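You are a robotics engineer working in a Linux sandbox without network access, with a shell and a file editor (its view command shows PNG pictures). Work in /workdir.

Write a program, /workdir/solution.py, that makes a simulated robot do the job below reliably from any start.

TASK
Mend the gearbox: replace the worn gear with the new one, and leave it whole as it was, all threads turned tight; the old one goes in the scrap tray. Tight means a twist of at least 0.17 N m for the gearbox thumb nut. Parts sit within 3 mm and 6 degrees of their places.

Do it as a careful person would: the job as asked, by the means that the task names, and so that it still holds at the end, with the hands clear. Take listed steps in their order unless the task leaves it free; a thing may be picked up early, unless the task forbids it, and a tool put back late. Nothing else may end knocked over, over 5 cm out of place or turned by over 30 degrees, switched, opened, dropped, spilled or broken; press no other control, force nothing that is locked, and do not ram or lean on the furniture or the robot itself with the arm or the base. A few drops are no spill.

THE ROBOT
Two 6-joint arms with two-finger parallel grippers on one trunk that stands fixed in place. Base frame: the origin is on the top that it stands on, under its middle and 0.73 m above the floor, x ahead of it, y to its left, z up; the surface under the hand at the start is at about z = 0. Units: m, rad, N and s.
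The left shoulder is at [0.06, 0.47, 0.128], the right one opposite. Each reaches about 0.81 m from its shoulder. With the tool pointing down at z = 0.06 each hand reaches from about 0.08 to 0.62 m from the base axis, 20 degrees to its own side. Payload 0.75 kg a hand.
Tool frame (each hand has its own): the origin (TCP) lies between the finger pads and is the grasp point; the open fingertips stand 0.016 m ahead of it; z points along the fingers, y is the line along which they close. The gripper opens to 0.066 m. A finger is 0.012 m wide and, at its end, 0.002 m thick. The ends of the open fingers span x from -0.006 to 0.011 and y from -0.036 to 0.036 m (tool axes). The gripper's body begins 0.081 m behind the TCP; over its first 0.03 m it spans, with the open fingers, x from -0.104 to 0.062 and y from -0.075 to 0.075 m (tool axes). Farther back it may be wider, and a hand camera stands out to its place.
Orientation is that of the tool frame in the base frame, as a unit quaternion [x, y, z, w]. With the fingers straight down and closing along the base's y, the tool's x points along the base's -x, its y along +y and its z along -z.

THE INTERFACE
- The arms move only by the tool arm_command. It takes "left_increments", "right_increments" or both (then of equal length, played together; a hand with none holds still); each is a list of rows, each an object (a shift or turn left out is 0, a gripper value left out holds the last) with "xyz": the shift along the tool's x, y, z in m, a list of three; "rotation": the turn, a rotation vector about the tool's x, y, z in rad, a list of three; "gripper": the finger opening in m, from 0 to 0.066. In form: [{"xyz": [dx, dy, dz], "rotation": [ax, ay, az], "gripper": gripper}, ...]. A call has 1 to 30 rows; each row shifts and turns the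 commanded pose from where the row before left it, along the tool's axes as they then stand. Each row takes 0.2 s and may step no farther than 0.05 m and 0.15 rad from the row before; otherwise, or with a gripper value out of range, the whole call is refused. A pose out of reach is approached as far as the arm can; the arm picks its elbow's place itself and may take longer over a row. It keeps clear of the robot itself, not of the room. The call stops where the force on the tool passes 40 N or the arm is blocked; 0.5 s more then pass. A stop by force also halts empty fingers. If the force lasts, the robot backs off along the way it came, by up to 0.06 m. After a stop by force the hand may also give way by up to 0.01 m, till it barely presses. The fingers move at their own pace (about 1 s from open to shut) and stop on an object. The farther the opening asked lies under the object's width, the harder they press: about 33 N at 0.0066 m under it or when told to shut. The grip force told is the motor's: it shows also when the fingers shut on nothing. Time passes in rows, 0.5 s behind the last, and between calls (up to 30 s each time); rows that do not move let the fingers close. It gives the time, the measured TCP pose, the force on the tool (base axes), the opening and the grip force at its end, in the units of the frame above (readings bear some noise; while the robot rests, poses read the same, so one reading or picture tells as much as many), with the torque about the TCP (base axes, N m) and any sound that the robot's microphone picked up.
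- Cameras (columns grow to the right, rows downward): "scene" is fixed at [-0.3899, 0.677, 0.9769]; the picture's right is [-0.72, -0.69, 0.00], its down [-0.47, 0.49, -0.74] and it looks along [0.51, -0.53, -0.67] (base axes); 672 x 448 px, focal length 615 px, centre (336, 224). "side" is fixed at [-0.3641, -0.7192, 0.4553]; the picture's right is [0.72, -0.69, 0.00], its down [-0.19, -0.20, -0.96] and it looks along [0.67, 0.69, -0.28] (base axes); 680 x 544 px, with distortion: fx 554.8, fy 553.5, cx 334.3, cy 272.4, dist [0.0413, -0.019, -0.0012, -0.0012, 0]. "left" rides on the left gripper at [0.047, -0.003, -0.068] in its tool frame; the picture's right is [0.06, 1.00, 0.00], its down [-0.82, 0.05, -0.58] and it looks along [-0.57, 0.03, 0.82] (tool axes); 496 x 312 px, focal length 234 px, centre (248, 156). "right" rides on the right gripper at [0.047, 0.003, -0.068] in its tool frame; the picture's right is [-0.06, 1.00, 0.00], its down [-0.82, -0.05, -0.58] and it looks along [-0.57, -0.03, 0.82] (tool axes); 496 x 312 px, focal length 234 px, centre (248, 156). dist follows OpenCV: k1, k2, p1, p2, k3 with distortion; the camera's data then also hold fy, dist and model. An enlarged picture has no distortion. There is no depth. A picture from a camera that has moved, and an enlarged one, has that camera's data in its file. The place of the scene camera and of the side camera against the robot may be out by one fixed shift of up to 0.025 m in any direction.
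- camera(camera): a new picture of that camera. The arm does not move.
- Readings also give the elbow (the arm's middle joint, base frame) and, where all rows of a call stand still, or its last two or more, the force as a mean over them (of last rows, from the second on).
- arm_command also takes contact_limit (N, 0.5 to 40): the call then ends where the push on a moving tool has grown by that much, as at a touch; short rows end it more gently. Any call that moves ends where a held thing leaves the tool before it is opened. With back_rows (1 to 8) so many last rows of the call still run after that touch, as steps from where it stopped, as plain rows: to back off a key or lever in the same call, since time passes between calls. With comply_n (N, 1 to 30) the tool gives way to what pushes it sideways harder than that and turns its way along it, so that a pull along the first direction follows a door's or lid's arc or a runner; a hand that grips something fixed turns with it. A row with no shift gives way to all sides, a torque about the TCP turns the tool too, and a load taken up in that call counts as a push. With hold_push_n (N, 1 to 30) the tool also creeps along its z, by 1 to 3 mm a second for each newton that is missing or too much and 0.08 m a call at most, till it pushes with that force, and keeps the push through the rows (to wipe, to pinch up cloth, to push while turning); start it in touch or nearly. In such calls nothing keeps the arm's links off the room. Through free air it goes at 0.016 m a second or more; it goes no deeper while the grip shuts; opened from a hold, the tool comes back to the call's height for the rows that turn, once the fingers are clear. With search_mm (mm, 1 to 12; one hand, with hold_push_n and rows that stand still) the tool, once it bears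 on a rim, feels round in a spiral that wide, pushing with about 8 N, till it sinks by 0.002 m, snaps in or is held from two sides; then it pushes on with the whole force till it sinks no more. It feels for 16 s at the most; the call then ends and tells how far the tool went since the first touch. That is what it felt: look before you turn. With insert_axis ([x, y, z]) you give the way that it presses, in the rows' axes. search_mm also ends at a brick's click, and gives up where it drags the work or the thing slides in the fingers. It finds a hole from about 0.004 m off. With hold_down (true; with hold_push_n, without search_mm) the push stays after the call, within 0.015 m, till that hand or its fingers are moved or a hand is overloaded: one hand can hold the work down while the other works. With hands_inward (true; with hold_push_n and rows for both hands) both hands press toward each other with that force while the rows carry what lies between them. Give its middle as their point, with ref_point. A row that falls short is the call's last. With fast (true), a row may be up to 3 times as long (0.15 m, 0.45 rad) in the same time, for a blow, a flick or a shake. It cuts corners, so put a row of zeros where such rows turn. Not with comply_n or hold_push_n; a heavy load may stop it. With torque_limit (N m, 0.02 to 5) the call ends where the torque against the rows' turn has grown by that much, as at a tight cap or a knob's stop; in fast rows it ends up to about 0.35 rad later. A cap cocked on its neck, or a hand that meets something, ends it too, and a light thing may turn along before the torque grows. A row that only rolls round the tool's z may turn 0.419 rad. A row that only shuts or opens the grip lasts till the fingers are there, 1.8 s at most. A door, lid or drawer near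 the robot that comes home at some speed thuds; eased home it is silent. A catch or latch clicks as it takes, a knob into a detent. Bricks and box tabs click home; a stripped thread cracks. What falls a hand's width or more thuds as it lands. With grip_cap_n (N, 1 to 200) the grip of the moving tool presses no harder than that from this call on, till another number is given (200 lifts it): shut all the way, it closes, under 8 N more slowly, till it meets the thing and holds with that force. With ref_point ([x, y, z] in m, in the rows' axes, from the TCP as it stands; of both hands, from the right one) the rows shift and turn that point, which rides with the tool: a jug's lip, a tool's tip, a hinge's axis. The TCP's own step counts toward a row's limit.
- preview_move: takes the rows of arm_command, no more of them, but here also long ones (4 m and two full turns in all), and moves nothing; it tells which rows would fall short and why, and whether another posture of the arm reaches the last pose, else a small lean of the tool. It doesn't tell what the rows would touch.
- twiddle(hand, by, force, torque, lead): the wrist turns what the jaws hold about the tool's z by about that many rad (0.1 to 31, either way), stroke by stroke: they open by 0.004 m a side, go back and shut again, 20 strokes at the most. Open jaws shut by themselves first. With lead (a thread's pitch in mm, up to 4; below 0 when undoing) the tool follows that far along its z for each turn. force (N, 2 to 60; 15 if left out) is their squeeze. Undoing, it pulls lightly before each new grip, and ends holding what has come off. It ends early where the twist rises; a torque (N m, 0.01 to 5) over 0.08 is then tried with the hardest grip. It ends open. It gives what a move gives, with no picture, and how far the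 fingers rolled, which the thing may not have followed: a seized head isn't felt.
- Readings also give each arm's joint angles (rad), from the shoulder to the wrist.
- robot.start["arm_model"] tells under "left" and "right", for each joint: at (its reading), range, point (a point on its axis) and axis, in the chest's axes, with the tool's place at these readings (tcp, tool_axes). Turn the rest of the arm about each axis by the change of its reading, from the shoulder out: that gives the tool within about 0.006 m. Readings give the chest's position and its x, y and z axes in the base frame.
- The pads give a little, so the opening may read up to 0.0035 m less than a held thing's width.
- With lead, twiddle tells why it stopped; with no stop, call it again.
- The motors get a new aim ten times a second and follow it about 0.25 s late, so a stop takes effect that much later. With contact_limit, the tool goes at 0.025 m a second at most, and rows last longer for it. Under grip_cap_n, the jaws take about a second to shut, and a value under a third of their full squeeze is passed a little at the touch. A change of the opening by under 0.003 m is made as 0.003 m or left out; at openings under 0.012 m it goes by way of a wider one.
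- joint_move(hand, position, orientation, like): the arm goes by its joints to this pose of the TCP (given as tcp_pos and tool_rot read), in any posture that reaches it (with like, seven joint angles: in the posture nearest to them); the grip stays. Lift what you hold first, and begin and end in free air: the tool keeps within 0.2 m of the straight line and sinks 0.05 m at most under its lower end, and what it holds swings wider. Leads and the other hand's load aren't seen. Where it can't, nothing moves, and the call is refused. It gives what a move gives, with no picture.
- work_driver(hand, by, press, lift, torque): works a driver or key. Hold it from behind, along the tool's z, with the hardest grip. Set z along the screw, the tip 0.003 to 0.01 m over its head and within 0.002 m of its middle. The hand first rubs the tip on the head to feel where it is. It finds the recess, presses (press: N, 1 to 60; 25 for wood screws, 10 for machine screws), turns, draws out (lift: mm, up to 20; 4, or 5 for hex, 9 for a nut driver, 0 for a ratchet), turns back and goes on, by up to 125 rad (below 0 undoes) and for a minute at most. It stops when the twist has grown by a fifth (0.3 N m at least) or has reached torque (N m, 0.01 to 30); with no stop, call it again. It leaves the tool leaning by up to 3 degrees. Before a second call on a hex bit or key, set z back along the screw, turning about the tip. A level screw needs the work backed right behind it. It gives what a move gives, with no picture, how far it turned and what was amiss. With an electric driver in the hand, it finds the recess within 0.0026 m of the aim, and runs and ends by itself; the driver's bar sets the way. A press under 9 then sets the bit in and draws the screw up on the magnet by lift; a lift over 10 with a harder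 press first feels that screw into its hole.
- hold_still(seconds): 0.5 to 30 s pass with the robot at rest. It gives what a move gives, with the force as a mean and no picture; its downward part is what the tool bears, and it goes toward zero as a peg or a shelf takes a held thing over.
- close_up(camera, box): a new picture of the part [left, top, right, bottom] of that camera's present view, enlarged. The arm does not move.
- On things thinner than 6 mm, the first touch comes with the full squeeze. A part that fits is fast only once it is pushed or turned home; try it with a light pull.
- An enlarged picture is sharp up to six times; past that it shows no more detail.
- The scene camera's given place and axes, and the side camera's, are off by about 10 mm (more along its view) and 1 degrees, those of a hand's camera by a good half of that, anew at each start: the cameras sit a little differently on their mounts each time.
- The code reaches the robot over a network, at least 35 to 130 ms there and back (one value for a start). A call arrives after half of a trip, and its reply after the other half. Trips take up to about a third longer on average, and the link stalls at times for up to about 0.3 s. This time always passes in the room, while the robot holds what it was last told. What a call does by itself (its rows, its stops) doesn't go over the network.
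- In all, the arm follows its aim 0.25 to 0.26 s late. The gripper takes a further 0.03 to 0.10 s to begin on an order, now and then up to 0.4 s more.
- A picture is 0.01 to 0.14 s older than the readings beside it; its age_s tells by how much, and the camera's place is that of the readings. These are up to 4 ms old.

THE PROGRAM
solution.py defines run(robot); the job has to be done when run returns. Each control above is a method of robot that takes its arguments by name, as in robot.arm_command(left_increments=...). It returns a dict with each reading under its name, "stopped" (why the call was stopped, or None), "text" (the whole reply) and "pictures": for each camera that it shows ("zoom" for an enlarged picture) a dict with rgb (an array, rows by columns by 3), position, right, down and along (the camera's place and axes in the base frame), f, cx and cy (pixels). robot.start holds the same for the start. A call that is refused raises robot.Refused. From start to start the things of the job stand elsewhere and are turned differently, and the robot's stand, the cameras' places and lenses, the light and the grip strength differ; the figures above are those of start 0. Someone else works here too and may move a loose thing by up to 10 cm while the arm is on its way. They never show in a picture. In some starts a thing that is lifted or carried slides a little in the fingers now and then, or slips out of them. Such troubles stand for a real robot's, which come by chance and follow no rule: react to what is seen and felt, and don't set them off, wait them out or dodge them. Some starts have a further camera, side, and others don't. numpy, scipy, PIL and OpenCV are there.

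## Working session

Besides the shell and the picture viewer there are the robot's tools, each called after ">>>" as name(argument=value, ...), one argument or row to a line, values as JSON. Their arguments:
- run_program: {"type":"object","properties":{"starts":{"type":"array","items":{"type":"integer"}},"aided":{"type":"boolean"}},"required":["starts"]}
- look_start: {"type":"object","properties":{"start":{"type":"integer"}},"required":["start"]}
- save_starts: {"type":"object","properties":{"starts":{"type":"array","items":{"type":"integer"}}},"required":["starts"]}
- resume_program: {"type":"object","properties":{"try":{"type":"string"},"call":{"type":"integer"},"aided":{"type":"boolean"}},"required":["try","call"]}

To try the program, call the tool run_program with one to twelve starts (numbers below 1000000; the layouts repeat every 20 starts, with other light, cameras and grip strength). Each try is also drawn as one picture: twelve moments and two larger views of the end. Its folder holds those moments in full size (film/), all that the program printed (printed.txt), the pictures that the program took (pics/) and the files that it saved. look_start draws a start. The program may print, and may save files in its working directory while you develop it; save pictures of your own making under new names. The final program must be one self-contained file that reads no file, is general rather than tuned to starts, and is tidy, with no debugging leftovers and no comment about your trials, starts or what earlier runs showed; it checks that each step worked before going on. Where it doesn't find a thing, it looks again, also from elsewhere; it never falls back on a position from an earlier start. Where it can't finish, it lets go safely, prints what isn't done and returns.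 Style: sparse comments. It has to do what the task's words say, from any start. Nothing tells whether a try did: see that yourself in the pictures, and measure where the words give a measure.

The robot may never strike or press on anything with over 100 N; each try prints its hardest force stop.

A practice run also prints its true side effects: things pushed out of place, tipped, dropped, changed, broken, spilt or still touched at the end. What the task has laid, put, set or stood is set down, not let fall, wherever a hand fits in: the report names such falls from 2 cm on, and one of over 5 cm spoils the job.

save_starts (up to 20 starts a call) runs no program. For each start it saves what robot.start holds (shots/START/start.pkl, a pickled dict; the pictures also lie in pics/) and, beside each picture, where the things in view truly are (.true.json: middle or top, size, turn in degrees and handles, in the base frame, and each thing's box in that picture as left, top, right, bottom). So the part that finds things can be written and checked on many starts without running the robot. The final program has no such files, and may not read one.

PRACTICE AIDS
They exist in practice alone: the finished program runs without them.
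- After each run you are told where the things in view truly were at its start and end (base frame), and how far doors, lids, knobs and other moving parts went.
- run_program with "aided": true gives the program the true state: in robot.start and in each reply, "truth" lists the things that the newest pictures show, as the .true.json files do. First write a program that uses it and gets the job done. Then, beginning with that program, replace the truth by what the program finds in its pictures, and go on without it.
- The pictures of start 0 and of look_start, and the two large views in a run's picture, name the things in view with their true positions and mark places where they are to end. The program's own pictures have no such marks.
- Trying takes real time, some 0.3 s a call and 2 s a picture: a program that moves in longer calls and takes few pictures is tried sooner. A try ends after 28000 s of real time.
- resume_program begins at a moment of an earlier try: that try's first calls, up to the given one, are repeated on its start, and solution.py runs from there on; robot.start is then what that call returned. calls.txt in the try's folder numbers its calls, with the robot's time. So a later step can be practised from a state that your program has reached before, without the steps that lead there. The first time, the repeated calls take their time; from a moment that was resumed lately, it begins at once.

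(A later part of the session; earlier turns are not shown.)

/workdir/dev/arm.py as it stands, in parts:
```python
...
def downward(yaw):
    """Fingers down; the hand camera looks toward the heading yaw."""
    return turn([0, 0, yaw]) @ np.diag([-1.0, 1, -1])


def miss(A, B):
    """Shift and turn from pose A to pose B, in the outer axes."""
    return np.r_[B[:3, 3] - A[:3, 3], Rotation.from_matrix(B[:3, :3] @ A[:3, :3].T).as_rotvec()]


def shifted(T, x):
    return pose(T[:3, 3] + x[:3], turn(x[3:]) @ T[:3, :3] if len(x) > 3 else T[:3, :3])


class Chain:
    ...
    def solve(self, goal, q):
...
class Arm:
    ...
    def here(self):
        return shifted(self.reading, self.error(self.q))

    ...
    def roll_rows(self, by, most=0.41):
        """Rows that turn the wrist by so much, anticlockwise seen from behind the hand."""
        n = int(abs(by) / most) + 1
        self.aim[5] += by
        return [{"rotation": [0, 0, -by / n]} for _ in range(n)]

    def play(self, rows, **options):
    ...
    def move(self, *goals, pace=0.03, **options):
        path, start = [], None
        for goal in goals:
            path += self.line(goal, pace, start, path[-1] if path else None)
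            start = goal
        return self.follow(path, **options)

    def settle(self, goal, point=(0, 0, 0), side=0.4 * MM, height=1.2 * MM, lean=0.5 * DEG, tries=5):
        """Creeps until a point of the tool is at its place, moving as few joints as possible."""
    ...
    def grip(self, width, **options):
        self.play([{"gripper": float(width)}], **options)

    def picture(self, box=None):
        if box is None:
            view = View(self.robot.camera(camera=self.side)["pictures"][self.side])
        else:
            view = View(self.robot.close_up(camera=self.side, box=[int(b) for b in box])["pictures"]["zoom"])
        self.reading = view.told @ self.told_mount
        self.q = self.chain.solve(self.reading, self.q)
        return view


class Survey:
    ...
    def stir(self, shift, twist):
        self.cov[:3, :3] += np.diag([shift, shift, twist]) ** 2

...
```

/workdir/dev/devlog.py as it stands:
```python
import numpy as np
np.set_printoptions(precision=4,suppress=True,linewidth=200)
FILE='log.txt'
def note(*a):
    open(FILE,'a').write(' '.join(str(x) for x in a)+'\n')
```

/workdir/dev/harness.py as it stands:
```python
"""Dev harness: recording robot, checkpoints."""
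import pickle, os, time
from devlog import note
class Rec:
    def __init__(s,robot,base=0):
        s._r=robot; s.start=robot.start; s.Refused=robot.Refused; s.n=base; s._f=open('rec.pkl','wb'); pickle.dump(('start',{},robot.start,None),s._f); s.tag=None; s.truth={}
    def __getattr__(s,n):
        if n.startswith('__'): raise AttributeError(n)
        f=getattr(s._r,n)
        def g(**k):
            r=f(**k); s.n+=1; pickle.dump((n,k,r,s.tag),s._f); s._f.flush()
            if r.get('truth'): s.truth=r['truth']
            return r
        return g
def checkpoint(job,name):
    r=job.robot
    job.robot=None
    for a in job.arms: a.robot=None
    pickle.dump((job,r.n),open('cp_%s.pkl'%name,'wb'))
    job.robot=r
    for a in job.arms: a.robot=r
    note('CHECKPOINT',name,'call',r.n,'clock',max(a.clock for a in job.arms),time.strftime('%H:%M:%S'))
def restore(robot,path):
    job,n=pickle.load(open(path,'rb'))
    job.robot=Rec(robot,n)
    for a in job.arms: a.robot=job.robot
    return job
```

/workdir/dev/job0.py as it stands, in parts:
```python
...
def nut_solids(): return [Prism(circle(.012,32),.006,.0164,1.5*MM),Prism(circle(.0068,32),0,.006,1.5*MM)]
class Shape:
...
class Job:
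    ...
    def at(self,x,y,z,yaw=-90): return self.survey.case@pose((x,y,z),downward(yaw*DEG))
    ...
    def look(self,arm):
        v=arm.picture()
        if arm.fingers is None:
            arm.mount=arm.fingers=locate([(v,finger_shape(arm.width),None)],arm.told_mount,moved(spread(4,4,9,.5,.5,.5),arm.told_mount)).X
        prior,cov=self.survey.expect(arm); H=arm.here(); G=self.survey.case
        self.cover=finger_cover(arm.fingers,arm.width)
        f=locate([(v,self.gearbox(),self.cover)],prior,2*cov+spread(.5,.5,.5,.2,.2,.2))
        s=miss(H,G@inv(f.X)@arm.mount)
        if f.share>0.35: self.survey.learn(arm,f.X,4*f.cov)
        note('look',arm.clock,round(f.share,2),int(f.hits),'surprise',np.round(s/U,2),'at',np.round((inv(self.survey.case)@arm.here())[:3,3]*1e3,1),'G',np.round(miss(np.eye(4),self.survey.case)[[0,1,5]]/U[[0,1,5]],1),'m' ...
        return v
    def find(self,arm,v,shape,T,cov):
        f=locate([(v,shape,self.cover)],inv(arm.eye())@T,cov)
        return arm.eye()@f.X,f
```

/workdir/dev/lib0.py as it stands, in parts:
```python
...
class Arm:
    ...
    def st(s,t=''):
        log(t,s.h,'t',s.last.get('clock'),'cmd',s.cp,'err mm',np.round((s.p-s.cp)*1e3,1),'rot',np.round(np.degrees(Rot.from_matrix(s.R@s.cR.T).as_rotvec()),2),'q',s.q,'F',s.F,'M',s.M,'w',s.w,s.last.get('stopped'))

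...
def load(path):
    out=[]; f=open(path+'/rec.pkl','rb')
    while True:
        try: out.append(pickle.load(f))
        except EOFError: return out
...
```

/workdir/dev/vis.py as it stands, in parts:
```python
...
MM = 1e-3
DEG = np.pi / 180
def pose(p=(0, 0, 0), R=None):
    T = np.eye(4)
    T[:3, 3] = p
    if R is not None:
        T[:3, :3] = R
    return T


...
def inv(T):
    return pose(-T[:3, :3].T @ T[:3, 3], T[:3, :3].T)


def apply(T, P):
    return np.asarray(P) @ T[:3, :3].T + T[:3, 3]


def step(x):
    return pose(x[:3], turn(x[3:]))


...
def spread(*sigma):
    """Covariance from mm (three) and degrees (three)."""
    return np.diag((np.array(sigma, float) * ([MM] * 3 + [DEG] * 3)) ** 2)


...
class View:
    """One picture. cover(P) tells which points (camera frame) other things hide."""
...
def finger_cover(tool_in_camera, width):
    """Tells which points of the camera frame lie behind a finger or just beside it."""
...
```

>>> run_program(
  starts=[4],
  aided=true,
)

```text
start 4: the program crashed; ended at 90 s after 53 calls; force stops 0; side effects: none; picture: runs/008_start4/film.png
truly, at the start (base frame, m): output gear middle [0.175, -0.001, 0.048], turned -90.0 degrees; new gear middle [0.248, -0.208, 0.014], turned 92.0 degrees; middle gear middle [0.175, 0.035, 0.058], turned -90.0 degrees; bearing bridge middle [0.175, 0.035, 0.077], turned -90.0 degrees; gearbox thumb nut middle [0.175, 0.123, 0.089], turned -90.0 degrees; gearbox thumb nut middle [0.175, -0.053, 0.089], turned -90.0 degrees; worn gear middle [0.175, 0.071, 0.053], turned -90.0 degrees; scrap top [0.175, 0.213, 0.013], turned -90.0 degrees; dust cloth middle [0.351, 0.424, 0.001], its own corners [[0.218, 0.56, 0.002], [0.214, 0.3, 0.001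], [0.477, 0.293, 0.001], [0.48, 0.553, 0.002]], 100% lying open; scrap tray middle [0.175, 0.213, 0.02], turned -90.0 degrees
truly, at the end (base frame, m): output gear middle [0.175, -0.001, 0.048], turned -90.0 degrees; new gear middle [0.248, -0.208, 0.014], turned 92.0 degrees; middle gear middle [0.175, 0.035, 0.058], turned -90.0 degrees; bearing bridge middle [0.175, 0.035, 0.077], turned -90.0 degrees; gearbox thumb nut middle [0.175, 0.123, 0.094], turned 124.0 degrees; gearbox thumb nut middle [0.175, -0.053, 0.089], turned -90.0 degrees; worn gear middle [0.175, 0.071, 0.053], turned -90.0 degrees; scrap top [0.175, 0.213, 0.013], turned -90.0 degrees; gearbox case middle [0.2, 0.035, 0.049], turned -90.0 degrees; scrap tray middle [0.175, 0.213, 0.02], turned -90.0 degrees; gearbox board middle [0.21, 0.035, 0.005], turned -90.0 degrees; gearbox leaflet middle [0.488, 0.035, 0.133], turned -91.0 degrees; dust cloth middle [0.351, 0.424, 0.001], its own corners [[0.218, 0.56, 0.002], [0.214, 0.3, 0.001], [0.477, 0.293, 0.001], [0.48, 0.553, 0.002]], 100% lying open
Traceback (most recent call last):
  File "solution.py", line 25, in run
    if k==5: checkpoint(J,'nut5')
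             ~~~~~~~~~~^^^^^^^^^^
  File "/workdir/dev/harness.py", line 19, in checkpoint
    pickle.dump((job,r.n),open('cp_%s.pkl'%name,'wb'))
    ~~~~~~~~~~~^^^^^^^^^^^^^^^^^^^^^^^^^^^^^^^^^^^^^^^
AttributeError: Can't get local object 'finger_cover.<locals>.cover'
```

```bash
cd /workdir; grep -v went runs/008_start4/log.txt | cut -c1-260
```

```text
look 4.1 0.74 286 surprise [ 1.92 -4.59 -1.03  0.43 -3.4  -1.4 ] at [  5.   84.1 183.1] G [174.5  38.6   0.6] m [ 0.1  -0.   -0.    0.07 -0.01 -0.  ]
look 7.2 0.69 276 surprise [-0.6   0.4  -1.02 -0.02  0.1  -0.46] at [  1.6  89.5 124.5] G [175.4  39.4   0.6] m [ 0.01 -0.01 -0.    0.06 -0.   -0.  ]
look 9.5 0.86 166 surprise [ 3.06  2.18 -0.29  0.69  0.15 -0.37] at [  0.5  90.5 124.2] G [175.1  37.9   0.6] m [2.2  0.49 0.   0.41 0.32 0.  ]
look 11.5 0.85 90 surprise [ 0.16  0.1  -0.2   0.15  0.2  -0.05] at [  1.8  89.1 123.9] G [175.   37.9   0.6] m [2.21 0.55 0.   0.43 0.37 0.  ]
look 14.4 0.67 190 surprise [-0.09 -0.16  0.1  -0.02  0.06  0.3 ] at [  3.4  90.9 123.7] G [175.   37.9   0.6] m [2.2  0.55 0.   0.43 0.4  0.  ]
look 16.8 0.81 91 surprise [ 0.31 -0.07 -0.08  0.19  0.08 -0.1 ] at [  2.2  89.2 123.7] G [174.9  37.9   0.6] m [2.2  0.59 0.   0.44 0.42 0.  ]
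    settle left [-2.2 -1.2 -3.7 -0.6 -0.4 -0. ]
    settle left [-0.6  0.  -0.7  0.3 -0.1  0. ]
    settle left [-0.5  0.  -0.6  0.2  0.2 -0.1]
    settle left [ 0.2  0.  -0.2  0.2  0.1  0. ]
look 20.7 0.79 97 surprise [-0.05 -0.36  0.24  0.17  0.11 -0.19] at [  1.2  86.3 120.1] G [175.2  37.8   0.8] m [2.18 0.59 0.   0.44 0.42 0.  ]
look 22.9 0.78 86 surprise [-0.17 -0.35  0.23  0.24  0.14 -0.37] at [ 0.6 86.8 97.1] G [175.4  37.9   0.7] m [2.17 0.59 0.   0.44 0.43 0.  ]
NUT [ 0.17 87.94 80.86] count 0.0 0.42 [([0.175, 0.123, 0.089], -90.0, [0.081, 0.098]), ([0.175, -0.053, 0.089], -90.0, [0.081, 0.098])]
    settle left [-0.6  1.2  1.9  0.1  0.   0. ]
    settle left [ 1.  -1.2  1.4 -0.2 -0.2  0.1]
    settle left [-0.  -0.8  0.8 -0.3  0.1 -0.4]
    settle left [ 0.2 -0.3  0.7 -0.1 -0.   0.1]
turned 0 8.100000000000001 0.0219 [-0.9 87.8 99. ] [-1.4  0.9  5. ] [0.16, 0.12, -0.01] 2.8905392911445973
look 34.9 0.78 88 surprise [-0.13 -0.23 -0.03  0.29  0.11 -0.13] at [ 1.3 86.1 98.5] G [175.6  38.    0.7] m [2.15 0.59 0.   0.44 0.44 0.  ]
NUT [ 0.19 87.88 81.84] count 0.0009231258952729587 0.43 [([0.175, 0.123, 0.09], -119.0, [0.082, 0.099]), ([0.175, -0.053, 0.089], -90.0, [0.081, 0.098])]
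    settle left [-1.4  1.9  1.4  0.2  0.3 -0. ]
    settle left [ 1.1 -1.6  0.6 -0.5 -0.3  0.1]
    settle left [-0.7  0.1  0.6  0.1  0.1 -0.2]
    settle left [-0.1  0.1  0.6  0.  -0.   0.2]
turned 1 8.200000000000003 0.0221 [ -1.   87.1 100.1] [-1.1 -0.7  0.4] [0.12, -0.02, -0.04] 2.89492182897074
look 47.1 0.81 95 surprise [-0.31 -0.16  0.13  0.25  0.09 -0.04] at [ 1.8 86.  99.2] G [175.9  38.    0.6] m [2.14 0.59 0.   0.44 0.45 0.  ]
NUT [ 0.22 87.85 82.64] count 0.0018462517905459175 0.43 [([0.175, 0.123, 0.091], -150.0, [0.083, 0.1]), ([0.175, -0.053, 0.089], -90.0, [0.081, 0.098])]
    settle left [-1.9  2.   1.6  0.3  0.2 -0. ]
    settle left [ 1.  -1.5  0.9 -0.4 -0.5  0.2]
    settle left [-0.1  0.5  0.8  0.2 -0.1 -0.2]
    settle left [-0.1  0.2  0.8  0.  -0.2 -0.2]
turned 2 8.0 0.0228 [ -1.4  87.4 101. ] [ 0.4 -3.5  6.3] [0.26, 0.27, -0.03] 2.8998384371687416
look 59.0 0.78 93 surprise [ 0.21 -0.07 -0.07  0.23  0.06 -0.08] at [  2.6  86.2 100.4] G [175.7  38.    0.6] m [2.13 0.59 0.   0.44 0.46 0.  ]
NUT [ 0.22 87.83 83.63] count 0.0027693776858188765 0.43 [([0.175, 0.123, 0.092], -179.0, [0.084, 0.101]), ([0.175, -0.053, 0.089], -90.0, [0.081, 0.098])]
    settle left [-2.6  1.8  1.4  0.3  0.2 -0. ]
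    settle left [-0.3 -1.2  0.8 -0.3 -0.  -0.3]
    settle left [-0.1  1.   0.8  0.2  0.1  0.1]
    settle left [-0.1 -0.7  0.7 -0.1  0.  -0. ]
    settle left [-0.1  0.7  0.6  0.3  0.1 -0. ]
    settle left [ 0.5 -0.5  0.7 -0.1 -0.1 -0.2]
turned 3 10.599999999999994 0.0228 [ -1.3  87.9 102.1] [ 0.5 -0.5  2.2] [0.1, 0.33, -0.05] 2.907068030593242
look 73.7 0.8 91 surprise [-0.05 -0.14 -0.2   0.17  0.01 -0.21] at [  0.6  86.2 101.6] G [175.8  38.    0.7] m [2.13 0.59 0.   0.44 0.46 0.  ]
NUT [ 0.21 87.85 84.59] count 0.003692503581091835 0.44 [([0.175, 0.123, 0.093], 151.0, [0.085, 0.102]), ([0.175, -0.053, 0.089], -90.0, [0.081, 0.098])]
    settle left [-0.6  1.8  1.1  0.1  0.1 -0. ]
    settle left [ 1.2 -1.1  0.5 -0.4 -0.1  0.2]
    settle left [ 0.1 -0.1  0.5 -0.1  0.3 -0.2]
turned 4 6.799999999999997 0.0223 [ -1.3  87.4 103. ] [ 1.3 -0.9  2.7] [0.16, 0.17, -0.01] 2.904727933118082
look 84.5 0.8 91 surprise [ 0.1   0.15 -0.16  0.15  0.02 -0.12] at [  1.2  85.9 102.4] G [175.7  37.8   0.7] m [2.12 0.59 0.   0.44 0.47 0.  ]
NUT [ 0.27 87.74 85.58] count 0.0046156294763647935 0.42 [([0.175, 0.123, 0.094], 124.0, [0.086, 0.103]), ([0.175, -0.053, 0.089], -90.0, [0.081, 0.098])]
    settle left [-1.2  2.   1.2  0.1  0.5 -0. ]
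    settle left [ 1.6 -0.7  0.8 -0.3 -0.  -0.1]
    settle left [ 0.6 -0.6  0.7 -0.2  0.2  0. ]
    settle left [-0.3 -0.4  0.5 -0.1  0.4  0. ]
    settle left [-0.1  0.1  0.3 -0.   0.3  0. ]
```

```bash
cd /workdir && grep -E "went|turned|settle" runs/008_start4/log.txt | cut -c1-200 | sed -n 1,70p
```

```text
    went [1066.3  319.3   17.7    0.2 -345.2 -506.4] short [ -4.4 -12.5  -4.2  14.4   5.   -6.3] rest [0. 0. 0. 0. 0. 0.] play [ 3. 16.  7.  5.  7.  5.]
    went [ -30.5   25.9  167.6   76.1 -195.7  -25.9] short [ 0.9 -0.1  2.7  1.9 -6.2 -4.6] rest [-3.9 -6.2 -2.8 12.2  3.7 -5.3] play [ 2.9 10.8  7.7  3.3  6.4  5.4]
    settle left [-2.2 -1.2 -3.7 -0.6 -0.4 -0. ]
    went [  7.   -2.2  15.6   0.  -25.5   5.7] short [ 2.1  2.5 -0.7 -1.2  2.1  2.4] rest [-3.3 -6.2 -1.4 13.  -0.1 -8.3] play [ 2.8 10.7  8.4  3.8  6.8  5.5]
    settle left [-0.6  0.  -0.7  0.3 -0.1  0. ]
    went [ 4.1  2.1  0.  -5.1  0.   6.7] short [ 0.8  2.3 -0.4  0.9  0.7 -0.5] rest [-2.2 -5.  -1.8 13.   1.1 -7. ] play [3.2 9.5 8.2 3.8 6.6 6.5]
    settle left [-0.5  0.  -0.6  0.2  0.2 -0.1]
    went [ 0.   2.   0.   2.4  0.9 -1.7] short [-1.1  1.4 -0.6  0.9  0.7 -0.5] rest [-1.8 -4.1 -1.8 13.4  1.1 -7.1] play [ 3.3 10.3  8.2  3.6  6.6  6.4]
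    settle left [ 0.2  0.  -0.2  0.2  0.1  0. ]
    went [  1.2  23.   45.6   1.7 -63.1  -1.8] short [-0.6  0.3 -7.  -2.9  7.8  7.1] rest [-1.8 -3.7 -1.8 13.8  1.5 -7.3] play [ 3.3 10.7  8.2  4.   7.   6.6]
    settle left [-0.6  1.2  1.9  0.1  0.   0. ]
    went [ 0.  -5.1  0.   0.   7.5  0. ] short [-0.5 -0.2 -4.7 -2.5  0.1  1.8] rest [-2.1 -3.6 -3.6 12.9  3.4 -5. ] play [ 3.3 10.7  7.8  3.4  6.1  5.4]
    settle left [ 1.  -1.2  1.4 -0.2 -0.2  0.1]
    went [ 0.   0.  -4.7 -2.7  0.   2.4] short [-0.9 -1.2 -1.2  3.4 -1.9 -9.1] rest [-2.1 -3.7 -3.6 12.9  3.4 -5. ] play [ 3.3 10.8  7.8  3.4  6.1  5.4]
    settle left [-0.  -0.8  0.8 -0.3  0.1 -0.4]
    went [ 0.  -2.1  0.   1.9 -3.5 -7.6] short [ 0.6 -1.5 -0.1 -1.3 -1.5  2.3] rest [-2.1 -3.7 -4.2 14.3  3.4 -8.8] play [ 3.3 10.8  8.2  2.7  6.1  3.7]
    settle left [ 0.2 -0.3  0.7 -0.1 -0.   0.1]
turned 0 8.100000000000001 0.0219 [-0.9 87.8 99. ] [-1.4  0.9  5. ] [0.16, 0.12, -0.01] 2.8905392911445973
    settle left [-1.4  1.9  1.4  0.2  0.3 -0. ]
    went [ 0.  -4.1  0.   3.3 11.5 -1. ] short [-0.2  0.6 -3.5 -2.1 -3.8  2.8] rest [-2.1 -4.3 -4.2 13.8  2.7 -8. ] play [ 3.3 11.2  8.2  2.5  6.5  3.4]
    settle left [ 1.1 -1.6  0.6 -0.5 -0.3  0.1]
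    went [ 0.  -1.6  0.  -2.2 -9.   2.4] short [ 1.7 -1.3 -0.3  0.2  2.5 -2. ] rest [-2.1 -4.1 -4.2 13.1  1.5 -6.9] play [ 3.3 11.   8.2  2.3  5.9  3.1]
    settle left [-0.7  0.1  0.6  0.1  0.1 -0.2]
    went [ 0.  -1.4  0.   3.4  2.2 -4.5] short [-0.8 -1.8  0.5  1.9  0.5  2.5] rest [-2.1 -4.5 -4.2 13.2  2.3 -7.7] play [ 3.3 11.3  8.2  2.3  5.5  2.8]
    settle left [-0.1  0.1  0.6  0.  -0.   0.2]
turned 1 8.200000000000003 0.0221 [ -1.   87.1 100.1] [-1.1 -0.7  0.4] [0.12, -0.02, -0.04] 2.89492182897074
    settle left [-1.9  2.   1.6  0.3  0.2 -0. ]
    went [ 0.  -4.7  0.   5.4 13.3 -1.7] short [ 0.  -0.2 -3.4 -2.8 -3.4  5.1] rest [-2.1 -5.  -4.2 13.8  2.5 -6.9] play [ 3.3 11.6  8.2  2.5  5.6  2.6]
    settle left [ 1.  -1.5  0.9 -0.4 -0.5  0.2]
    went [ 0.  -2.3  0.  -2.5 -8.4  4.2] short [-0.4 -2.   0.  -0.1  2.9 -4. ] rest [-2.1 -5.  -4.2 12.9  1.6 -5. ] play [ 3.3 11.6  8.2  2.3  5.3  2.2]
    settle left [-0.1  0.5  0.8  0.2 -0.1 -0.2]
    went [ 0.  -1.9  0.  -0.9  3.  -2.7] short [ 0.2 -2.8  1.1 -0.8 -0.2 -2.7] rest [-2.1 -5.6 -4.2 12.9  2.7 -6.5] play [ 3.3 12.   8.2  2.3  4.9  1.7]
    settle left [-0.1  0.2  0.8  0.  -0.2 -0.2]
turned 2 8.0 0.0228 [ -1.4  87.4 101. ] [ 0.4 -3.5  6.3] [0.26, 0.27, -0.03] 2.8998384371687416
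    settle left [-2.6  1.8  1.4  0.3  0.2 -0. ]
    went [ 4.9 -4.3  0.   0.  13.1  5.4] short [ 2.3  1.  -4.9 -1.2  2.  -1.9] rest [-2.1 -6.4 -4.2 12.6  2.6 -7.4] play [ 3.3 12.5  8.2  2.4  4.9  1.9]
    settle left [-0.3 -1.2  0.8 -0.3 -0.  -0.3]
    went [ 0.  -1.9  0.   3.5 -4.9 -6.6] short [-2.2 -3.   1.5  3.1  3.2 -2.2] rest [-0.6 -6.1 -4.2 12.6  3.2 -8.1] play [ 3.3 12.3  8.2  2.4  5.   1.7]
    settle left [-0.1  1.   0.8  0.2  0.1  0.1]
    went [ 0.  -2.2  0.  -1.1  5.2  2.1] short [ 1.5 -0.6 -1.7 -0.8 -0.3  1.5] rest [-0.6 -7.  -4.2 13.9  4.5 -8.8] play [ 3.3 12.8  8.2  2.7  4.5  1.9]
    settle left [-0.1 -0.7  0.7 -0.1  0.  -0. ]
    went [ 0.  -1.6  0.   2.1 -2.7 -1.4] short [-0.4 -1.2 -0.2  0.2  4.1 -0.9] rest [-0.6 -7.2 -4.2 13.5  4.3 -8.2] play [ 3.3 13.   8.2  2.8  4.4  2. ]
    settle left [-0.1  0.7  0.6  0.3  0.1 -0. ]
    went [ 0.  -1.4  0.   0.   3.8  0. ] short [ 0.2 -1.8  0.1 -1.1 -3.  -2.2] rest [-0.6 -7.5 -4.2 13.6  5.9 -8.6] play [ 3.3 13.2  8.2  2.8  3.8  2.1]
    settle left [ 0.5 -0.5  0.7 -0.1 -0.1 -0.2]
turned 3 10.599999999999994 0.0228 [ -1.3  87.9 102.1] [ 0.5 -0.5  2.2] [0.1, 0.33, -0.05] 2.907068030593242
    settle left [-0.6  1.8  1.1  0.1  0.1 -0. ]
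    went [ 0.  -3.4  0.   0.   9.7  0. ] short [-1.1  1.4 -4.2 -1.7 -0.6  3.6] rest [-0.6 -8.  -4.2 13.6  4.8 -8.6] play [ 3.3 13.5  8.2  2.8  3.4  2.1]
    settle left [ 1.2 -1.1  0.5 -0.4 -0.1  0.2]
    went [ 0.  -1.4  0.  -3.8 -6.8  5.2] short [-1.  -1.4  0.2  2.  -0.9 -5.1] rest [-0.6 -7.7 -4.2 13.6  4.7 -8.6] play [ 3.3 13.3  8.2  2.8  3.4  2.1]
    settle left [ 0.1 -0.1  0.5 -0.1  0.3 -0.2]
turned 4 6.799999999999997 0.0223 [ -1.3  87.4 103. ] [ 1.3 -0.9  2.7] [0.16, 0.17, -0.01] 2.904727933118082
    settle left [-1.2  2.   1.2  0.1  0.5 -0. ]
    went [ 0.  -3.8  0.   2.6 12.   0. ] short [-1.7  1.2 -5.1 -3.4  2.  -0.9] rest [ -0.6  -8.1  -4.2  14.5   4.4 -10.8] play [ 3.3 13.5  8.2  2.7  3.5  1.7]
    settle left [ 1.6 -0.7  0.8 -0.3 -0.  -0.1]
    went [-3.5 -1.9  0.   0.  -5.3 -5.2] short [-2.5 -1.3 -0.3  3.  -2.7 -3.5] rest [ -0.6  -7.8  -4.2  13.1   5.  -10.8] play [ 3.3 13.3  8.2  2.3  3.7  1.7]
    settle left [ 0.6 -0.6  0.7 -0.2  0.2  0. ]
    went [ 0.  -1.6  0.  -1.6 -3.3  0.9] short [ 0.6 -1.   0.1  1.3 -1.   0.4] rest [ -2.1  -8.1  -4.2  13.1   4.  -12.4] play [ 3.9 13.5  8.2  2.3  4.   2. ]
    settle left [-0.3 -0.4  0.5 -0.1  0.4  0. ]
    went [ 0.  -1.   0.   2.5 -0.9  0. ] short [-0.2 -1.1  0.9  0.9 -0.2  0.4] rest [ -2.1  -8.4  -4.2  13.7   3.6 -12.2] play [ 3.9 13.7  8.2  2.2  4.1  2.1]
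    settle left [-0.1  0.1  0.3 -0.   0.3  0. ]
```

```bash
cd /workdir && cat > dev/jd.py <<'E'
import sys; sys.path.insert(0,'/workdir/dev')
from lib0 import load; from arm import *
def table(run,side='left'):
    R=load(run); st=R[0][2]
    ch=Chain(st['arm_model'][side],pose(st['chest position']))
    def rd(r):
        T=pose(r[side+'_tcp_pos'],Rotation.from_quat(r[side+'_tool_rot']).as_matrix()); j=np.array(r[side+'_joint angles'])[JOINTS]
        return T,j,ch.solve(T,j)
    C,j,q=rd(st); a=q.copy(); out=[]
    for n,k,r,t in R[1:]:
        if n=='arm_command' and side+'_increments' in k:
            A=[]
            for row in k[side+'_increments']:
                C=C@step(np.r_[row.get('xyz',[0,0,0]),row.get('rotation',[0,0,0])].astype(float)); a=ch.solve(C,a); A.append(a)
            T,j2,q2=rd(r); out.append(dict(q0=q,j0=j,A=np.array(A),q1=q2,j1=j2,r=r,k=k)); q,j=q2,j2
            if r['stopped']: C=T; a=q
    return ch,out
if __name__=='__main__':
    ch,out=table(sys.argv[1])
    np.set_printoptions(precision=1,suppress=True,linewidth=200)
    for o in out:
        if len(o['A'])<=4 and len(o['A'])>=3:
            print('t %.1f'%o['r']['clock'],'push',(o['A'][-2]-o['q0'])*1e3,'rel',(o['A'][-1]-o['q0'])*1e3,'dq',(o['q1']-o['q0'])*1e3,'dj',(o['j1']-o['j0'])*1e3)
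E
python3 dev/jd.py runs/008_start4
```

```text
t 11.5 push [  -2.8   -5.7   -1.9   13.9   -0.2 1129.6] rel [  -2.7   -5.7   -1.9   13.6   -0.3 1504.8] dq [  -0.4    0.5   -0.3    0.3   -1.8 1503.4] dj [   0.    2.    0.    0.   -2. 1504.]
t 18.3 push [  4.9 -14.2  17.9  11.6 -36.6  -2.5] rel [  2.1  -3.5   9.5  11.6 -29.8  -8. ] dq [  3.2   0.8  10.9  -0.2 -30.2  -2.4] dj [  3.   0.  13.  -2. -32.  -1.]
t 19.5 push [ 5.4  6.1 -1.1  4.  -0.6  6.4] rel [ 2.1 -3.4 -1.1  7.8 -0.6 -0.1] dq [ 3.4 -0.2  0.4 -6.  -0.7  7.2] dj [ 4.  0.  0. -4.  0.  7.]
t 20.7 push [ -1.7   7.8  -1.1  19.4   7.  -15.2] rel [-1.7 -2.6 -1.1 15.8  0.4 -8.7] dq [ 1.1  0.7  0.6  1.4  0.2 -1.2] dj [ 0.  0.  0.  2.  0. -4.]
t 24.6 push [ -3.5 -14.6  -9.   10.   14.4  -3.7] rel [-3.5 -3.9 -9.  10.   8.3 -3.7] dq [-1.1  0.4 -1.3 -0.4  6.6 -0.7] dj [ 0.  0. -2.  0.  5. -2.]
t 25.7 push [ -2.   -4.2 -15.5   6.7   1.7   3. ] rel [-2.  -4.2 -7.8 10.1  1.7 -2.4] dq [ 0.9  1.2 -3.6 -6.2  1.9 11.5] dj [ 0.  0. -2. -5.  0.  9.]
t 27.0 push [ -2.  -17.   -3.6  18.9  -7.9 -19.9] rel [ -2.   -6.2  -3.6  16.1  -1.7 -16.2] dq [-0.6 -0.6  0.1  3.2 -2.  -9.9] dj [ 0.  0.  0.  3.  0. -7.]
t 36.7 push [ -3.3 -14.2  -9.5  16.6  16.7 -15.6] rel [ -3.3  -3.   -9.5  14.1  10.2 -12.2] dq [-1.1  1.  -2.4  2.4 13.  -7.2] dj [-4.  0. -2.  3. 12. -8.]
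t 38.0 push [ -2.  -17.2  -3.6   8.6 -15.1  -1.3] rel [-2.  -6.2 -3.6 10.9 -9.2 -4.4] dq [ -1.7  -0.3   0.3  -2.4 -11.5   4.4] dj [  0.   0.   0.  -3. -11.   7.]
t 39.1 push [ -2.  -17.6  -3.6  18.8   8.3 -14.8] rel [ -2.   -6.3  -3.6  16.6   2.8 -12. ] dq [ 0.8  0.4 -0.5  1.5  1.7 -6.9] dj [ 0.  0.  0.  1.  2. -9.]
t 48.8 push [ -4.5 -15.6  -9.2  20.5  17.1 -16.3] rel [ -4.5  -4.   -9.3  18.   11.5 -13.7] dq [ -2.5   1.6  -2.3   6.9  14.  -12.1] dj [ -2.   0.   0.   6.  12. -10.]
t 50.0 push [ -2.  -19.5  -3.6   8.1 -13.7   1.5] rel [-2.  -7.8 -3.6 10.4 -8.4 -0.7] dq [  0.4  -0.3  -0.   -2.4 -11.3   8.2] dj [  0.   0.   0.  -2. -11.   7.]
t 51.1 push [ -2.  -20.   -3.6   9.6   8.8 -10.7] rel [-2.  -8.  -3.6 11.9  4.  -9.1] dq [-0.2  0.8 -1.1 -0.2  3.1 -0.1] dj [ 0.  0.  0. -2.  2.  0.]
t 60.9 push [  4.9 -18.2  -8.7   9.5  14.9  -3.3] rel [ 1.6 -5.7 -8.7  9.5 10.  -5.2] dq [ 1.3  0.2 -0.3 -1.9  7.   4. ] dj [ 2.  0.  0. -1.  9.  3.]
t 62.0 push [ -0.5 -20.8  -3.6  18.5  -8.4 -16.3] rel [ -0.5  -8.5  -3.6  16.1  -3.4 -14.6] dq [ 2.2  1.1 -1.5  0.4 -8.1 -4.4] dj [  0.   0.   0.   1. -11.  -7.]
t 63.2 push [ -0.5 -22.6  -3.6  10.   12.5  -4.7] rel [-0.5 -9.7 -3.6 12.8  8.  -6.6] dq [-1.5 -1.6  1.7 -0.3  5.6  0.5] dj [ 0.  0.  0. -1.  7.  2.]
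t 64.4 push [ -0.5 -22.2  -3.6  18.5  -4.5 -11.5] rel [-0.5 -9.3 -3.6 15.7 -0.1 -9.5] dq [ 0.4 -0.4  0.2  1.9 -6.8 -0.5] dj [ 0.  0.  0.  3. -5.  0.]
t 65.5 push [ -0.5 -22.6  -3.6  13.6  11.8  -8.4] rel [-0.5 -9.4 -3.6 13.6  8.  -8.4] dq [-0.2  0.4 -0.1  1.1  6.8  2.2] dj [ 0.  0.  0. -2.  5.  2.]
t 75.4 push [ -2.7 -21.2  -8.1  11.6  12.8 -12.8] rel [ -2.7  -7.7  -8.2  11.6   9.4 -12.8] dq [-1.1 -0.6 -0.3 -0.3  6.8 -8. ] dj [ 0.  0. -2.  0.  7. -5.]
t 76.5 push [ -0.5 -22.8  -3.5   7.   -7.2  -1. ] rel [-0.5 -9.5 -3.6  9.8 -3.8 -3.2] dq [ 1.  -0.  -0.2 -5.9 -6.  10.3] dj [ 0.  0.  0. -5. -5.  9.]
t 86.2 push [ -1.9 -20.9 -10.   18.1  16.8 -15.4] rel [ -1.9  -7.3 -10.   15.4  13.3 -15.4] dq [ 0.3  0.  -1.4  4.2  8.6 -3.8] dj [ 0.  0.  0.  4.  7. -5.]
t 87.4 push [ -7.3 -23.5  -3.5  13.2  -5.7 -17.6] rel [ -3.9 -10.1  -3.6  13.2  -2.  -15.8] dq [-1.  -0.6  0.3 -3.  -2.6 -1.7] dj [-1.  0.  0. -2. -2. -2.]
t 88.5 push [ -2.  -23.8  -3.5   9.3  -5.1  -9.3] rel [ -2.  -10.2  -3.6  11.6  -1.1 -11.3] dq [-0.6 -0.6 -0.1 -2.9 -2.3  0.5] dj [ 0.  0.  0. -4. -1.  0.]
t 89.7 push [ -2.  -23.6  -3.5  18.4  -3.1 -12. ] rel [ -2.   -9.9  -3.6  16.3   1.  -12. ] dq [ 0.2  0.2 -0.9  1.6 -0.6 -0.4] dj [ 0.  0.  0.  2. -4.  0.]
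```

```bash
cd /workdir && python3 - <<'E'
import sys; sys.path.insert(0,'dev')
from lib0 import load; from arm import *
np.set_printoptions(precision=2,suppress=True,linewidth=200)
R=load('runs/008_start4'); st=R[0][2]
def rd(r): return pose(r['left_tcp_pos'],Rotation.from_quat(r['left_tool_rot']).as_matrix())
M=inv(View(st['pictures']['left']).told)@rd(st)
U=np.array([MM]*3+[DEG]*3)
for n,k,r,t in R[1:]:
    if 'left_tcp_pos' in r: T=rd(r); q=r['left_joint angles'][-1]; c=r['clock']
    elif n=='camera':
        p=r['pictures']['left']; P=View(p).told@M
        print(c,q,miss(T,P)/U,gap(T,P)/U,p.get('age_s'),list(r.keys()))
print(R[2][2]['text'])
E
```

```text
4.1 -0.316 [ 1.62  0.89 -0.09  0.23 -0.08 -0.04] [ 0.89  1.62  0.12 -0.08  0.23  0.04] 0.018 ['stopped', 'text', 'taken', 'truth', 'pictures']
7.2 -0.339 [ 1.71  0.56 -0.32  0.13 -0.2   0.02] [ 0.51  1.74  0.22 -0.2   0.12 -0.02] 0.046 ['stopped', 'text', 'taken', 'truth', 'pictures']
9.5 1.395 [-0.01 -0.62 -0.16  0.05  0.13  0.14] [ 0.12 -0.61  0.17 -0.06  0.12 -0.14] 0.045 ['stopped', 'text', 'taken', 'truth', 'pictures']
11.5 2.899 [ 1.08 -1.77 -0.34 -0.13 -0.12  0.27] [ 1.89 -0.86  0.29  0.1   0.15 -0.26] 0.025 ['stopped', 'text', 'taken', 'truth', 'pictures']
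14.4 -0.981 [ 2.43  0.13 -0.49  0.14 -0.27 -0.23] [ 1.52  1.93  0.35 -0.14  0.28  0.22] 0.034 ['stopped', 'text', 'taken', 'truth', 'pictures']
16.8 -2.882 [ 1.57 -1.7  -0.48 -0.13 -0.12 -0.24] [ 2.31 -0.28  0.4   0.03  0.16  0.25] 0.026 ['stopped', 'text', 'taken', 'truth', 'pictures']
20.7 -2.88 [ 1.62 -1.56 -0.34 -0.12 -0.13 -0.05] [ 2.21 -0.41  0.29  0.04  0.18  0.05] 0.023 ['stopped', 'text', 'taken', 'truth', 'pictures']
22.9 -2.887 [ 1.69 -1.46 -0.32 -0.03 -0.17  0.09] [ 2.17 -0.54  0.27  0.12  0.13 -0.08] 0.016 ['stopped', 'text', 'taken', 'truth', 'pictures']
34.9 -2.882 [ 1.72 -1.73 -0.51 -0.09 -0.2  -0.18] [ 2.41 -0.41  0.47  0.11  0.18  0.19] 0.04 ['stopped', 'text', 'taken', 'truth', 'pictures']
47.1 -2.88 [ 1.82 -1.67 -0.69 -0.1  -0.11 -0.18] [ 2.43 -0.52  0.65  0.03  0.14  0.19] 0.044 ['stopped', 'text', 'taken', 'truth', 'pictures']
59.0 -2.876 [ 1.78 -1.81 -0.59 -0.15 -0.23 -0.17] [ 2.52 -0.39  0.55  0.1   0.25  0.18] 0.042 ['stopped', 'text', 'taken', 'truth', 'pictures']
73.7 -2.882 [ 1.81 -1.54 -0.27 -0.18 -0.18 -0.16] [ 2.31 -0.58  0.21  0.05  0.25  0.17] 0.023 ['stopped', 'text', 'taken', 'truth', 'pictures']
84.5 -2.873 [ 1.53 -1.8  -0.05 -0.13 -0.15 -0.22] [ 2.36 -0.19  0.02  0.04  0.18  0.23] 0.017 ['stopped', 'text', 'taken', 'truth', 'pictures']
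taken
```

```bash
cd /workdir && python3 - <<'E'
s=open('dev/arm.py').read()
s=s.replace('''        if box is None:
            view = View(self.robot.camera(camera=self.side)["pictures"][self.side])
        else:
            view = View(self.robot.close_up(camera=self.side, box=[int(b) for b in box])["pictures"]["zoom"])
        self.reading = view.told @ self.told_mount
        self.q = self.chain.solve(self.reading, self.q)
        return view
''','''        if box is None:
            return View(self.robot.camera(camera=self.side)["pictures"][self.side])
        return View(self.robot.close_up(camera=self.side, box=[int(b) for b in box])["pictures"]["zoom"])
''')
open('dev/arm.py','w').write(s)
s=open('dev/job0.py').read()
s=s.replace("        self.cover=finger_cover(arm.fingers,arm.width)\n","")
s=s.replace("self.cover","finger_cover(arm.fingers,arm.width)")
s+='''
    def tn(self,w='nut'): return [(o['centre'],o['yaw'],o['tilt'],o['foot_top_z']) for o in self.robot.truth if w in o['name']]
    def over(self,arm,x,y,z):
        H=arm.here(); yaw=np.arctan2(-H[1,0],-H[0,0])
        return pose(apply(self.survey.case,[x,y,z]),downward(yaw))
    def rel(self,T): return np.round((inv(self.survey.case)@T)[:3,3]*1e3,2)
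    def nut_height(self,arm,side,v,guess,sd=1.5):
        P,f=self.find(arm,v,Shape(nut_solids()),self.survey.case@pose((0,side*.088,.081+guess)),spread(.4,.4,sd,.3,.3,.1))
        note('NUT',self.rel(P),'guess',round(guess*1e3,2),round(f.share,2),self.tn())
        return self.rel(P)[2]*MM-.081
    def unscrew(self,L,side,test=5.0*MM):
        look=self.look; y=side*.088; yaw=-90 if L.side=='left' else 90
        L.move(self.at(0,y,.19,yaw),width=0.04); look(L)
        L.move(self.at(0,y,.125,yaw)); look(L)
        for a in (1.6,-1.5,-2.9):
            L.play(L.roll_rows(a-L.aim[5])); look(L)
        L.settle(self.over(L,0,y,.123),side=1*MM,height=3*MM)
        L.move(self.over(L,0,y,.099),pace=.008,width=.034)
        for k in range(11):
            t=L.clock
            self.nuts[side]=self.nut_height(L,side,look(L),self.nuts[side])
            L.settle(self.over(L,0,y,.099+self.nuts[side]),side=.5*MM,height=1.5*MM)
            if k==5: checkpoint(self,'nut5_%d'%side)
            L.play([{'gripper':0.0}]+L.roll_rows(2.9-L.aim[5])); self.nuts[side]+=5.8/6.283*MM
            note('turned',k,L.clock-t,L.width,self.rel(L.here()),L.force,L.reply['left_moment'],L.q[5])
            self.survey.stir(.7*MM,.3*DEG)
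            if self.nuts[side]>test:
                H=L.here(); L.move(shifted(H,np.array([0,0,.004])),free=False)
                dz=L.here()[2,3]-H[2,3]; note('pull dz',dz,L.force,L.width)
                h=self.nut_height(L,side,look(L),self.nuts[side]+dz/2,2.5)
                if h>self.nuts[side]+1.5*MM and h>.0075: break
                L.move(H,free=False)
            L.play([{'gripper':0.034}]+L.roll_rows(-2.9-L.aim[5]))
        del self.nuts[side]
        L.move(shifted(L.here(),np.array([0,0,.015])),pace=.01)
        L.play(L.roll_rows(0-L.aim[5])); look(L); L.picture([166,60,330,163])
'''
open('dev/job0.py','w').write(s)
E
cat > solution.py <<'E'
import sys,os,time
sys.path.insert(0,'/workdir/dev')
from job0 import *
def run(robot):
    robot=Rec(robot)
    T={o['name']:o for o in robot.start['truth']}
    J=Job(robot,pose(T['middle gear']['centre'][:2]+[0])); L,R=J.arms; at=J.at; look=J.look
    checkpoint(J,'start')
    J.unscrew(L,1)
    checkpoint(J,'nutoff')
    L.move(at(.1,.16,.125),at(.1,.16,.04)); look(L)
    L.move(at(.1,.16,.026),pace=.006); look(L)
    L.grip(.04); look(L); L.move(at(.1,.16,.06)); look(L);  L.picture([166,60,330,163]); note(J.tn())
    L.move(at(.1,.16,.15),at(.05,.3,.2))
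    checkpoint(J,'nut1down')
E
```

```text
(no output)
```

>>> run_program(
  starts=[4],
  aided=true,
)

```text
start 4: the program ran to its end; ended at 100 s after 56 calls; force stops 0; side effects: none; picture: runs/009_start4/film.png
truly, at the start (base frame, m): output gear middle [0.175, -0.001, 0.048], turned -90.0 degrees; new gear middle [0.248, -0.208, 0.014], turned 92.0 degrees; middle gear middle [0.175, 0.035, 0.058], turned -90.0 degrees; bearing bridge middle [0.175, 0.035, 0.077], turned -90.0 degrees; gearbox thumb nut middle [0.175, 0.123, 0.089], turned -90.0 degrees; gearbox thumb nut middle [0.175, -0.053, 0.089], turned -90.0 degrees; worn gear middle [0.175, 0.071, 0.053], turned -90.0 degrees; scrap top [0.175, 0.213, 0.013], turned -90.0 degrees; dust cloth middle [0.351, 0.424, 0.001], its own corners [[0.218, 0.56, 0.002], [0.214, 0.3, 0.001], [0.477, 0.293, 0.001], [0.48, 0.553, 0.002]], 100% lying open; scrap tray middle [0.175, 0.213, 0.02], turned -90.0 degrees
truly, at the end (base frame, m): output gear middle [0.175, 0.0, 0.048], turned -90.0 degrees; new gear middle [0.248, -0.208, 0.014], turned 92.0 degrees; middle gear middle [0.175, 0.036, 0.058], turned -90.0 degrees; bearing bridge middle [0.175, 0.036, 0.077], turned -90.0 degrees; gearbox thumb nut middle [0.273, 0.198, 0.018], turned -130.0 degrees; gearbox thumb nut middle [0.175, -0.052, 0.089], turned -90.0 degrees; worn gear middle [0.175, 0.072, 0.053], turned -90.0 degrees; scrap top [0.175, 0.213, 0.013], turned -90.0 degrees; scrap tray middle [0.175, 0.213, 0.02], turned -90.0 degrees; dust cloth middle [0.351, 0.424, 0.001], its own corners [[0.218, 0.56, 0.002], [0.214, 0.3, 0.001], [0.477, 0.293, 0.001], [0.48, 0.553, 0.002]], 100% lying open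; gearbox case middle [0.2, 0.036, 0.049], turned -90.0 degrees; gearbox board middle [0.21, 0.035, 0.005], turned -90.0 degrees; gearbox leaflet middle [0.488, 0.035, 0.133], turned -91.0 degrees
```

```bash
cd /workdir; grep -v went runs/009_start4/log.txt | cut -c1-220
```

```text
CHECKPOINT start call 0 clock 0.0 10:10:12
look 4.1 0.73 286 surprise [ 3.54 -3.69 -1.12  0.67 -3.47 -1.43] at [  5.   84.1 183.1] G [173.3  38.    0.7] m [ 0.09 -0.01 -0.    0.07 -0.01 -0.  ]
look 7.3 0.68 277 surprise [-0.5   0.25 -1.34 -0.13  0.15 -0.49] at [ -0.1  88.3 124.3] G [174.2  38.8   0.6] m [-0.01 -0.01 -0.    0.06 -0.01 -0.  ]
look 9.8 0.86 146 surprise [ 1.34  1.04 -0.11  0.6   0.28 -0.12] at [  0.2  89.5 123.9] G [174.1  38.1   0.6] m [0.95 0.21 0.   0.34 0.18 0.  ]
look 12.5 0.76 161 surprise [-0.04 -0.09 -0.56 -0.24  0.33 -0.29] at [  1.1  89.8 123.2] G [174.   38.    0.6] m [ 1.06  0.16 -0.    0.33  0.22  0.  ]
look 14.5 0.81 94 surprise [ 0.07 -0.36  0.12  0.4   0.13  0.08] at [  1.   89.7 123.2] G [174.   38.    0.6] m [ 1.01  0.17 -0.    0.34  0.28  0.  ]
    settle left [-1.  -1.7 -0.2 -0.4 -0.5 -0. ]
    settle left [-0.7 -0.1  1.7 -0.1  0.1 -0.1]
look 17.8 0.81 90 surprise [-0.27 -0.25  0.47  0.29  0.12 -0.08] at [ 0.1 87.8 99.3] G [174.2  38.2   0.7] m [0.98 0.16 0.   0.34 0.3  0.  ]
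NUT [ 0.19 87.87 80.79] guess 0.0 0.46 [([0.175, 0.123, 0.089], -90.0, 0, [0.081, 0.098]), ([0.175, -0.053, 0.089], -90.0, 0, [0.081, 0.098])]
    settle left [-0.1  0.2 -0.6 -0.1 -0.2 -0. ]
turned 0 4.699999999999999 0.0221 [ 0.02 87.92 99.65] [-0.4  2.3 -0.3] [-0.12, -0.12, -0.01] 2.9021947038017606
look 26.6 0.81 91 surprise [ 0.13 -0.08  0.15  0.26  0.12 -0.17] at [ 0.3 88.1 99.6] G [174.2  38.1   0.7] m [0.96 0.17 0.   0.34 0.31 0.  ]
NUT [ 0.17 87.74 81.91] guess 0.71 0.43 [([0.175, 0.123, 0.09], -120.0, 0, [0.082, 0.099]), ([0.175, -0.053, 0.089], -90.0, 0, [0.081, 0.098])]
    settle left [-0.3 -0.1  0.3 -0.1 -0.   0. ]
turned 1 4.699999999999999 0.0225 [  0.06  88.08 100.33] [1.2 1.9 3. ] [0.01, 0.03, -0.06] 2.9041457443691003
look 35.2 0.79 89 surprise [ 0.11 -0.11  0.06  0.19  0.03 -0.22] at [  0.7  88.3 100.2] G [174.3  38.1   0.8] m [0.96 0.17 0.   0.34 0.32 0.  ]
NUT [ 0.22 87.79 82.75] guess 1.83 0.46 [([0.175, 0.123, 0.091], -149.0, 0, [0.083, 0.1]), ([0.175, -0.053, 0.089], -90.0, 0, [0.081, 0.098])]
    settle left [-0.7 -0.3  0.6 -0.1 -0.   0. ]
    settle left [-0.2 -0.2  0.6 -0.2 -0.2  0.1]
turned 2 5.799999999999997 0.0228 [ -0.29  88.2  101.05] [-1.7  0.9 -0.5] [-0.12, -0.18, 0.0] 2.90363888839234
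look 45.0 0.8 90 surprise [ 0.4  -0.26 -0.05  0.19  0.01 -0.09] at [  0.4  88.2 100.7] G [174.   38.3   0.8] m [0.95 0.17 0.   0.34 0.32 0.  ]
NUT [ 0.32 87.68 83.93] guess 2.67 0.41 [([0.175, 0.123, 0.092], -178.0, 0, [0.084, 0.101]), ([0.175, -0.053, 0.089], -90.0, 0, [0.081, 0.098])]
    settle left [-0.4 -0.3  1.2  0.  -0.1 -0. ]
turned 3 4.399999999999999 0.0228 [  0.09  88.15 101.53] [-1.2  0.6  3. ] [0.0, -0.08, -0.01] 2.8973895858461316
look 53.4 0.79 89 surprise [-0.11 -0.11 -0.07  0.14  0.05  0.01] at [  0.3  88.2 101.3] G [174.   38.3   0.8] m [0.94 0.17 0.   0.34 0.33 0.  ]
NUT [ 0.26 87.7  84.66] guess 3.85 0.44 [([0.175, 0.123, 0.093], 154.0, 0, [0.085, 0.102]), ([0.175, -0.053, 0.089], -90.0, 0, [0.081, 0.098])]
    settle left [-0.3 -0.2  1.4 -0.  -0.1 -0. ]
turned 4 4.700000000000003 0.0221 [  0.36  88.02 102.  ] [-1.2  2.4  0.5] [-0.07, -0.28, -0.03] 2.8988850751901687
look 62.1 0.79 90 surprise [-0.34 -0.19 -0.07  0.17  0.1  -0.04] at [  0.1  88.  101.8] G [174.3  38.4   0.7] m [0.94 0.17 0.   0.34 0.33 0.  ]
NUT [ 0.32 87.64 85.74] guess 4.58 0.44 [([0.175, 0.123, 0.094], 128.0, 0, [0.086, 0.103]), ([0.175, -0.053, 0.089], -90.0, 0, [0.081, 0.098])]
    settle left [-0.1 -0.   2.   0.1 -0.   0. ]
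    settle left [ 0.3 -1.8  1.9 -0.3 -0.2 -0.4]
    settle left [-0.1  0.4  0.5  0.1 -0.1 -0.1]
CHECKPOINT nut5_1 call 31 clock 65.0 10:12:07
turned 5 7.100000000000001 0.0221 [ -0.11  87.53 103.79] [-0.2 -1.6  0.2] [0.05, 0.06, -0.04] 2.9053417549240574
pull dz 0.0010024044667150678 [ 0.7 -4.5 -5.5] 0.0221
look 70.3 0.84 67 surprise [ 0.7  -0.95 -0.75  0.04  0.03 -0.26] at [  0.1  87.7 104.2] G [174.1  38.8   0.8] m [0.94 0.19 0.   0.34 0.33 0.  ]
NUT [ 0.03 88.   86.11] guess 6.16 0.52 [([0.175, 0.124, 0.096], 99.0, 0, [0.087, 0.105]), ([0.175, -0.052, 0.09], -90.0, 0, [0.081, 0.098])]
look 75.9 0.8 90 surprise [ 0.19 -0.68  0.75  0.26 -0.   -0.1 ] at [  0.1  87.4 104.3] G [174.1  38.8   0.8] m [0.93 0.19 0.   0.34 0.34 0.  ]
NUT [ 0.26 87.74 86.24] guess 5.66 0.44 [([0.174, 0.124, 0.095], 98.0, 0, [0.086, 0.103]), ([0.175, -0.052, 0.089], -90.0, 0, [0.081, 0.098])]
    settle left [-0.1  0.6 -0.  -0.1  0.   0. ]
    settle left [ 0.2 -0.5  0.7 -0.3 -0.  -0. ]
    settle left [-0.3  0.4  0.7  0.1  0.1  0. ]
turned 6 7.099999999999994 0.0225 [ -0.24  87.95 104.37] [-1.3 -1.   0. ] [0.09, 0.04, 0.01] 2.8948201261550492
pull dz 0.0030058190006099356 [ 1.3 -1.1 -0.5] 0.0225
look 84.2 0.87 73 surprise [ 0.39 -0.15 -0.16  0.17  0.09 -0.01] at [ -0.2  88.3 107.2] G [174.   38.8   0.9] m [0.94 0.19 0.   0.35 0.34 0.  ]
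NUT [-0.18 88.6  89.78] guess 7.67 0.57 [([0.174, 0.125, 0.099], 69.0, 1, [0.09, 0.107]), ([0.175, -0.052, 0.089], -90.0, 0, [0.081, 0.098])]
look 88.1 0.64 141 surprise [-0.22  0.08  0.04  0.01 -0.35  0.38] at [ -0.4  89.4 121.2] G [174.   38.9   0.8] m [0.92 0.2  0.   0.38 0.35 0.  ]
CHECKPOINT nutoff call 46 clock 88.1 10:12:58
look 91.8 0.0 0 surprise [-0. -0. -0. -0.  0. -0.] at [101.3 161.4  43. ] G [174.   38.9   0.8] m [0.92 0.2  0.   0.38 0.35 0.  ]
look 93.8 0.0 0 surprise [-0. -0. -0. -0. -0. -0.] at [100.1 159.6  27. ] G [174.   38.9   0.8] m [0.92 0.2  0.   0.38 0.35 0.  ]
look 94.9 0.0 0 surprise [-0. -0. -0. -0. -0. -0.] at [ 99.7 159.1  27.2] G [174.   38.9   0.8] m [0.92 0.2  0.   0.38 0.35 0.  ]
look 96.4 0.0 0 surprise [-0. -0. -0. -0.  0.  0.] at [ 99.6 159.1  59.8] G [174.   38.9   0.8] m [0.92 0.2  0.   0.38 0.35 0.  ]
[([0.273, 0.198, 0.018], -130.0, 0, [0.009, 0.026]), ([0.175, -0.052, 0.089], -90.0, 0, [0.081, 0.098])]
CHECKPOINT nut1down call 56 clock 99.8 10:13:14
```

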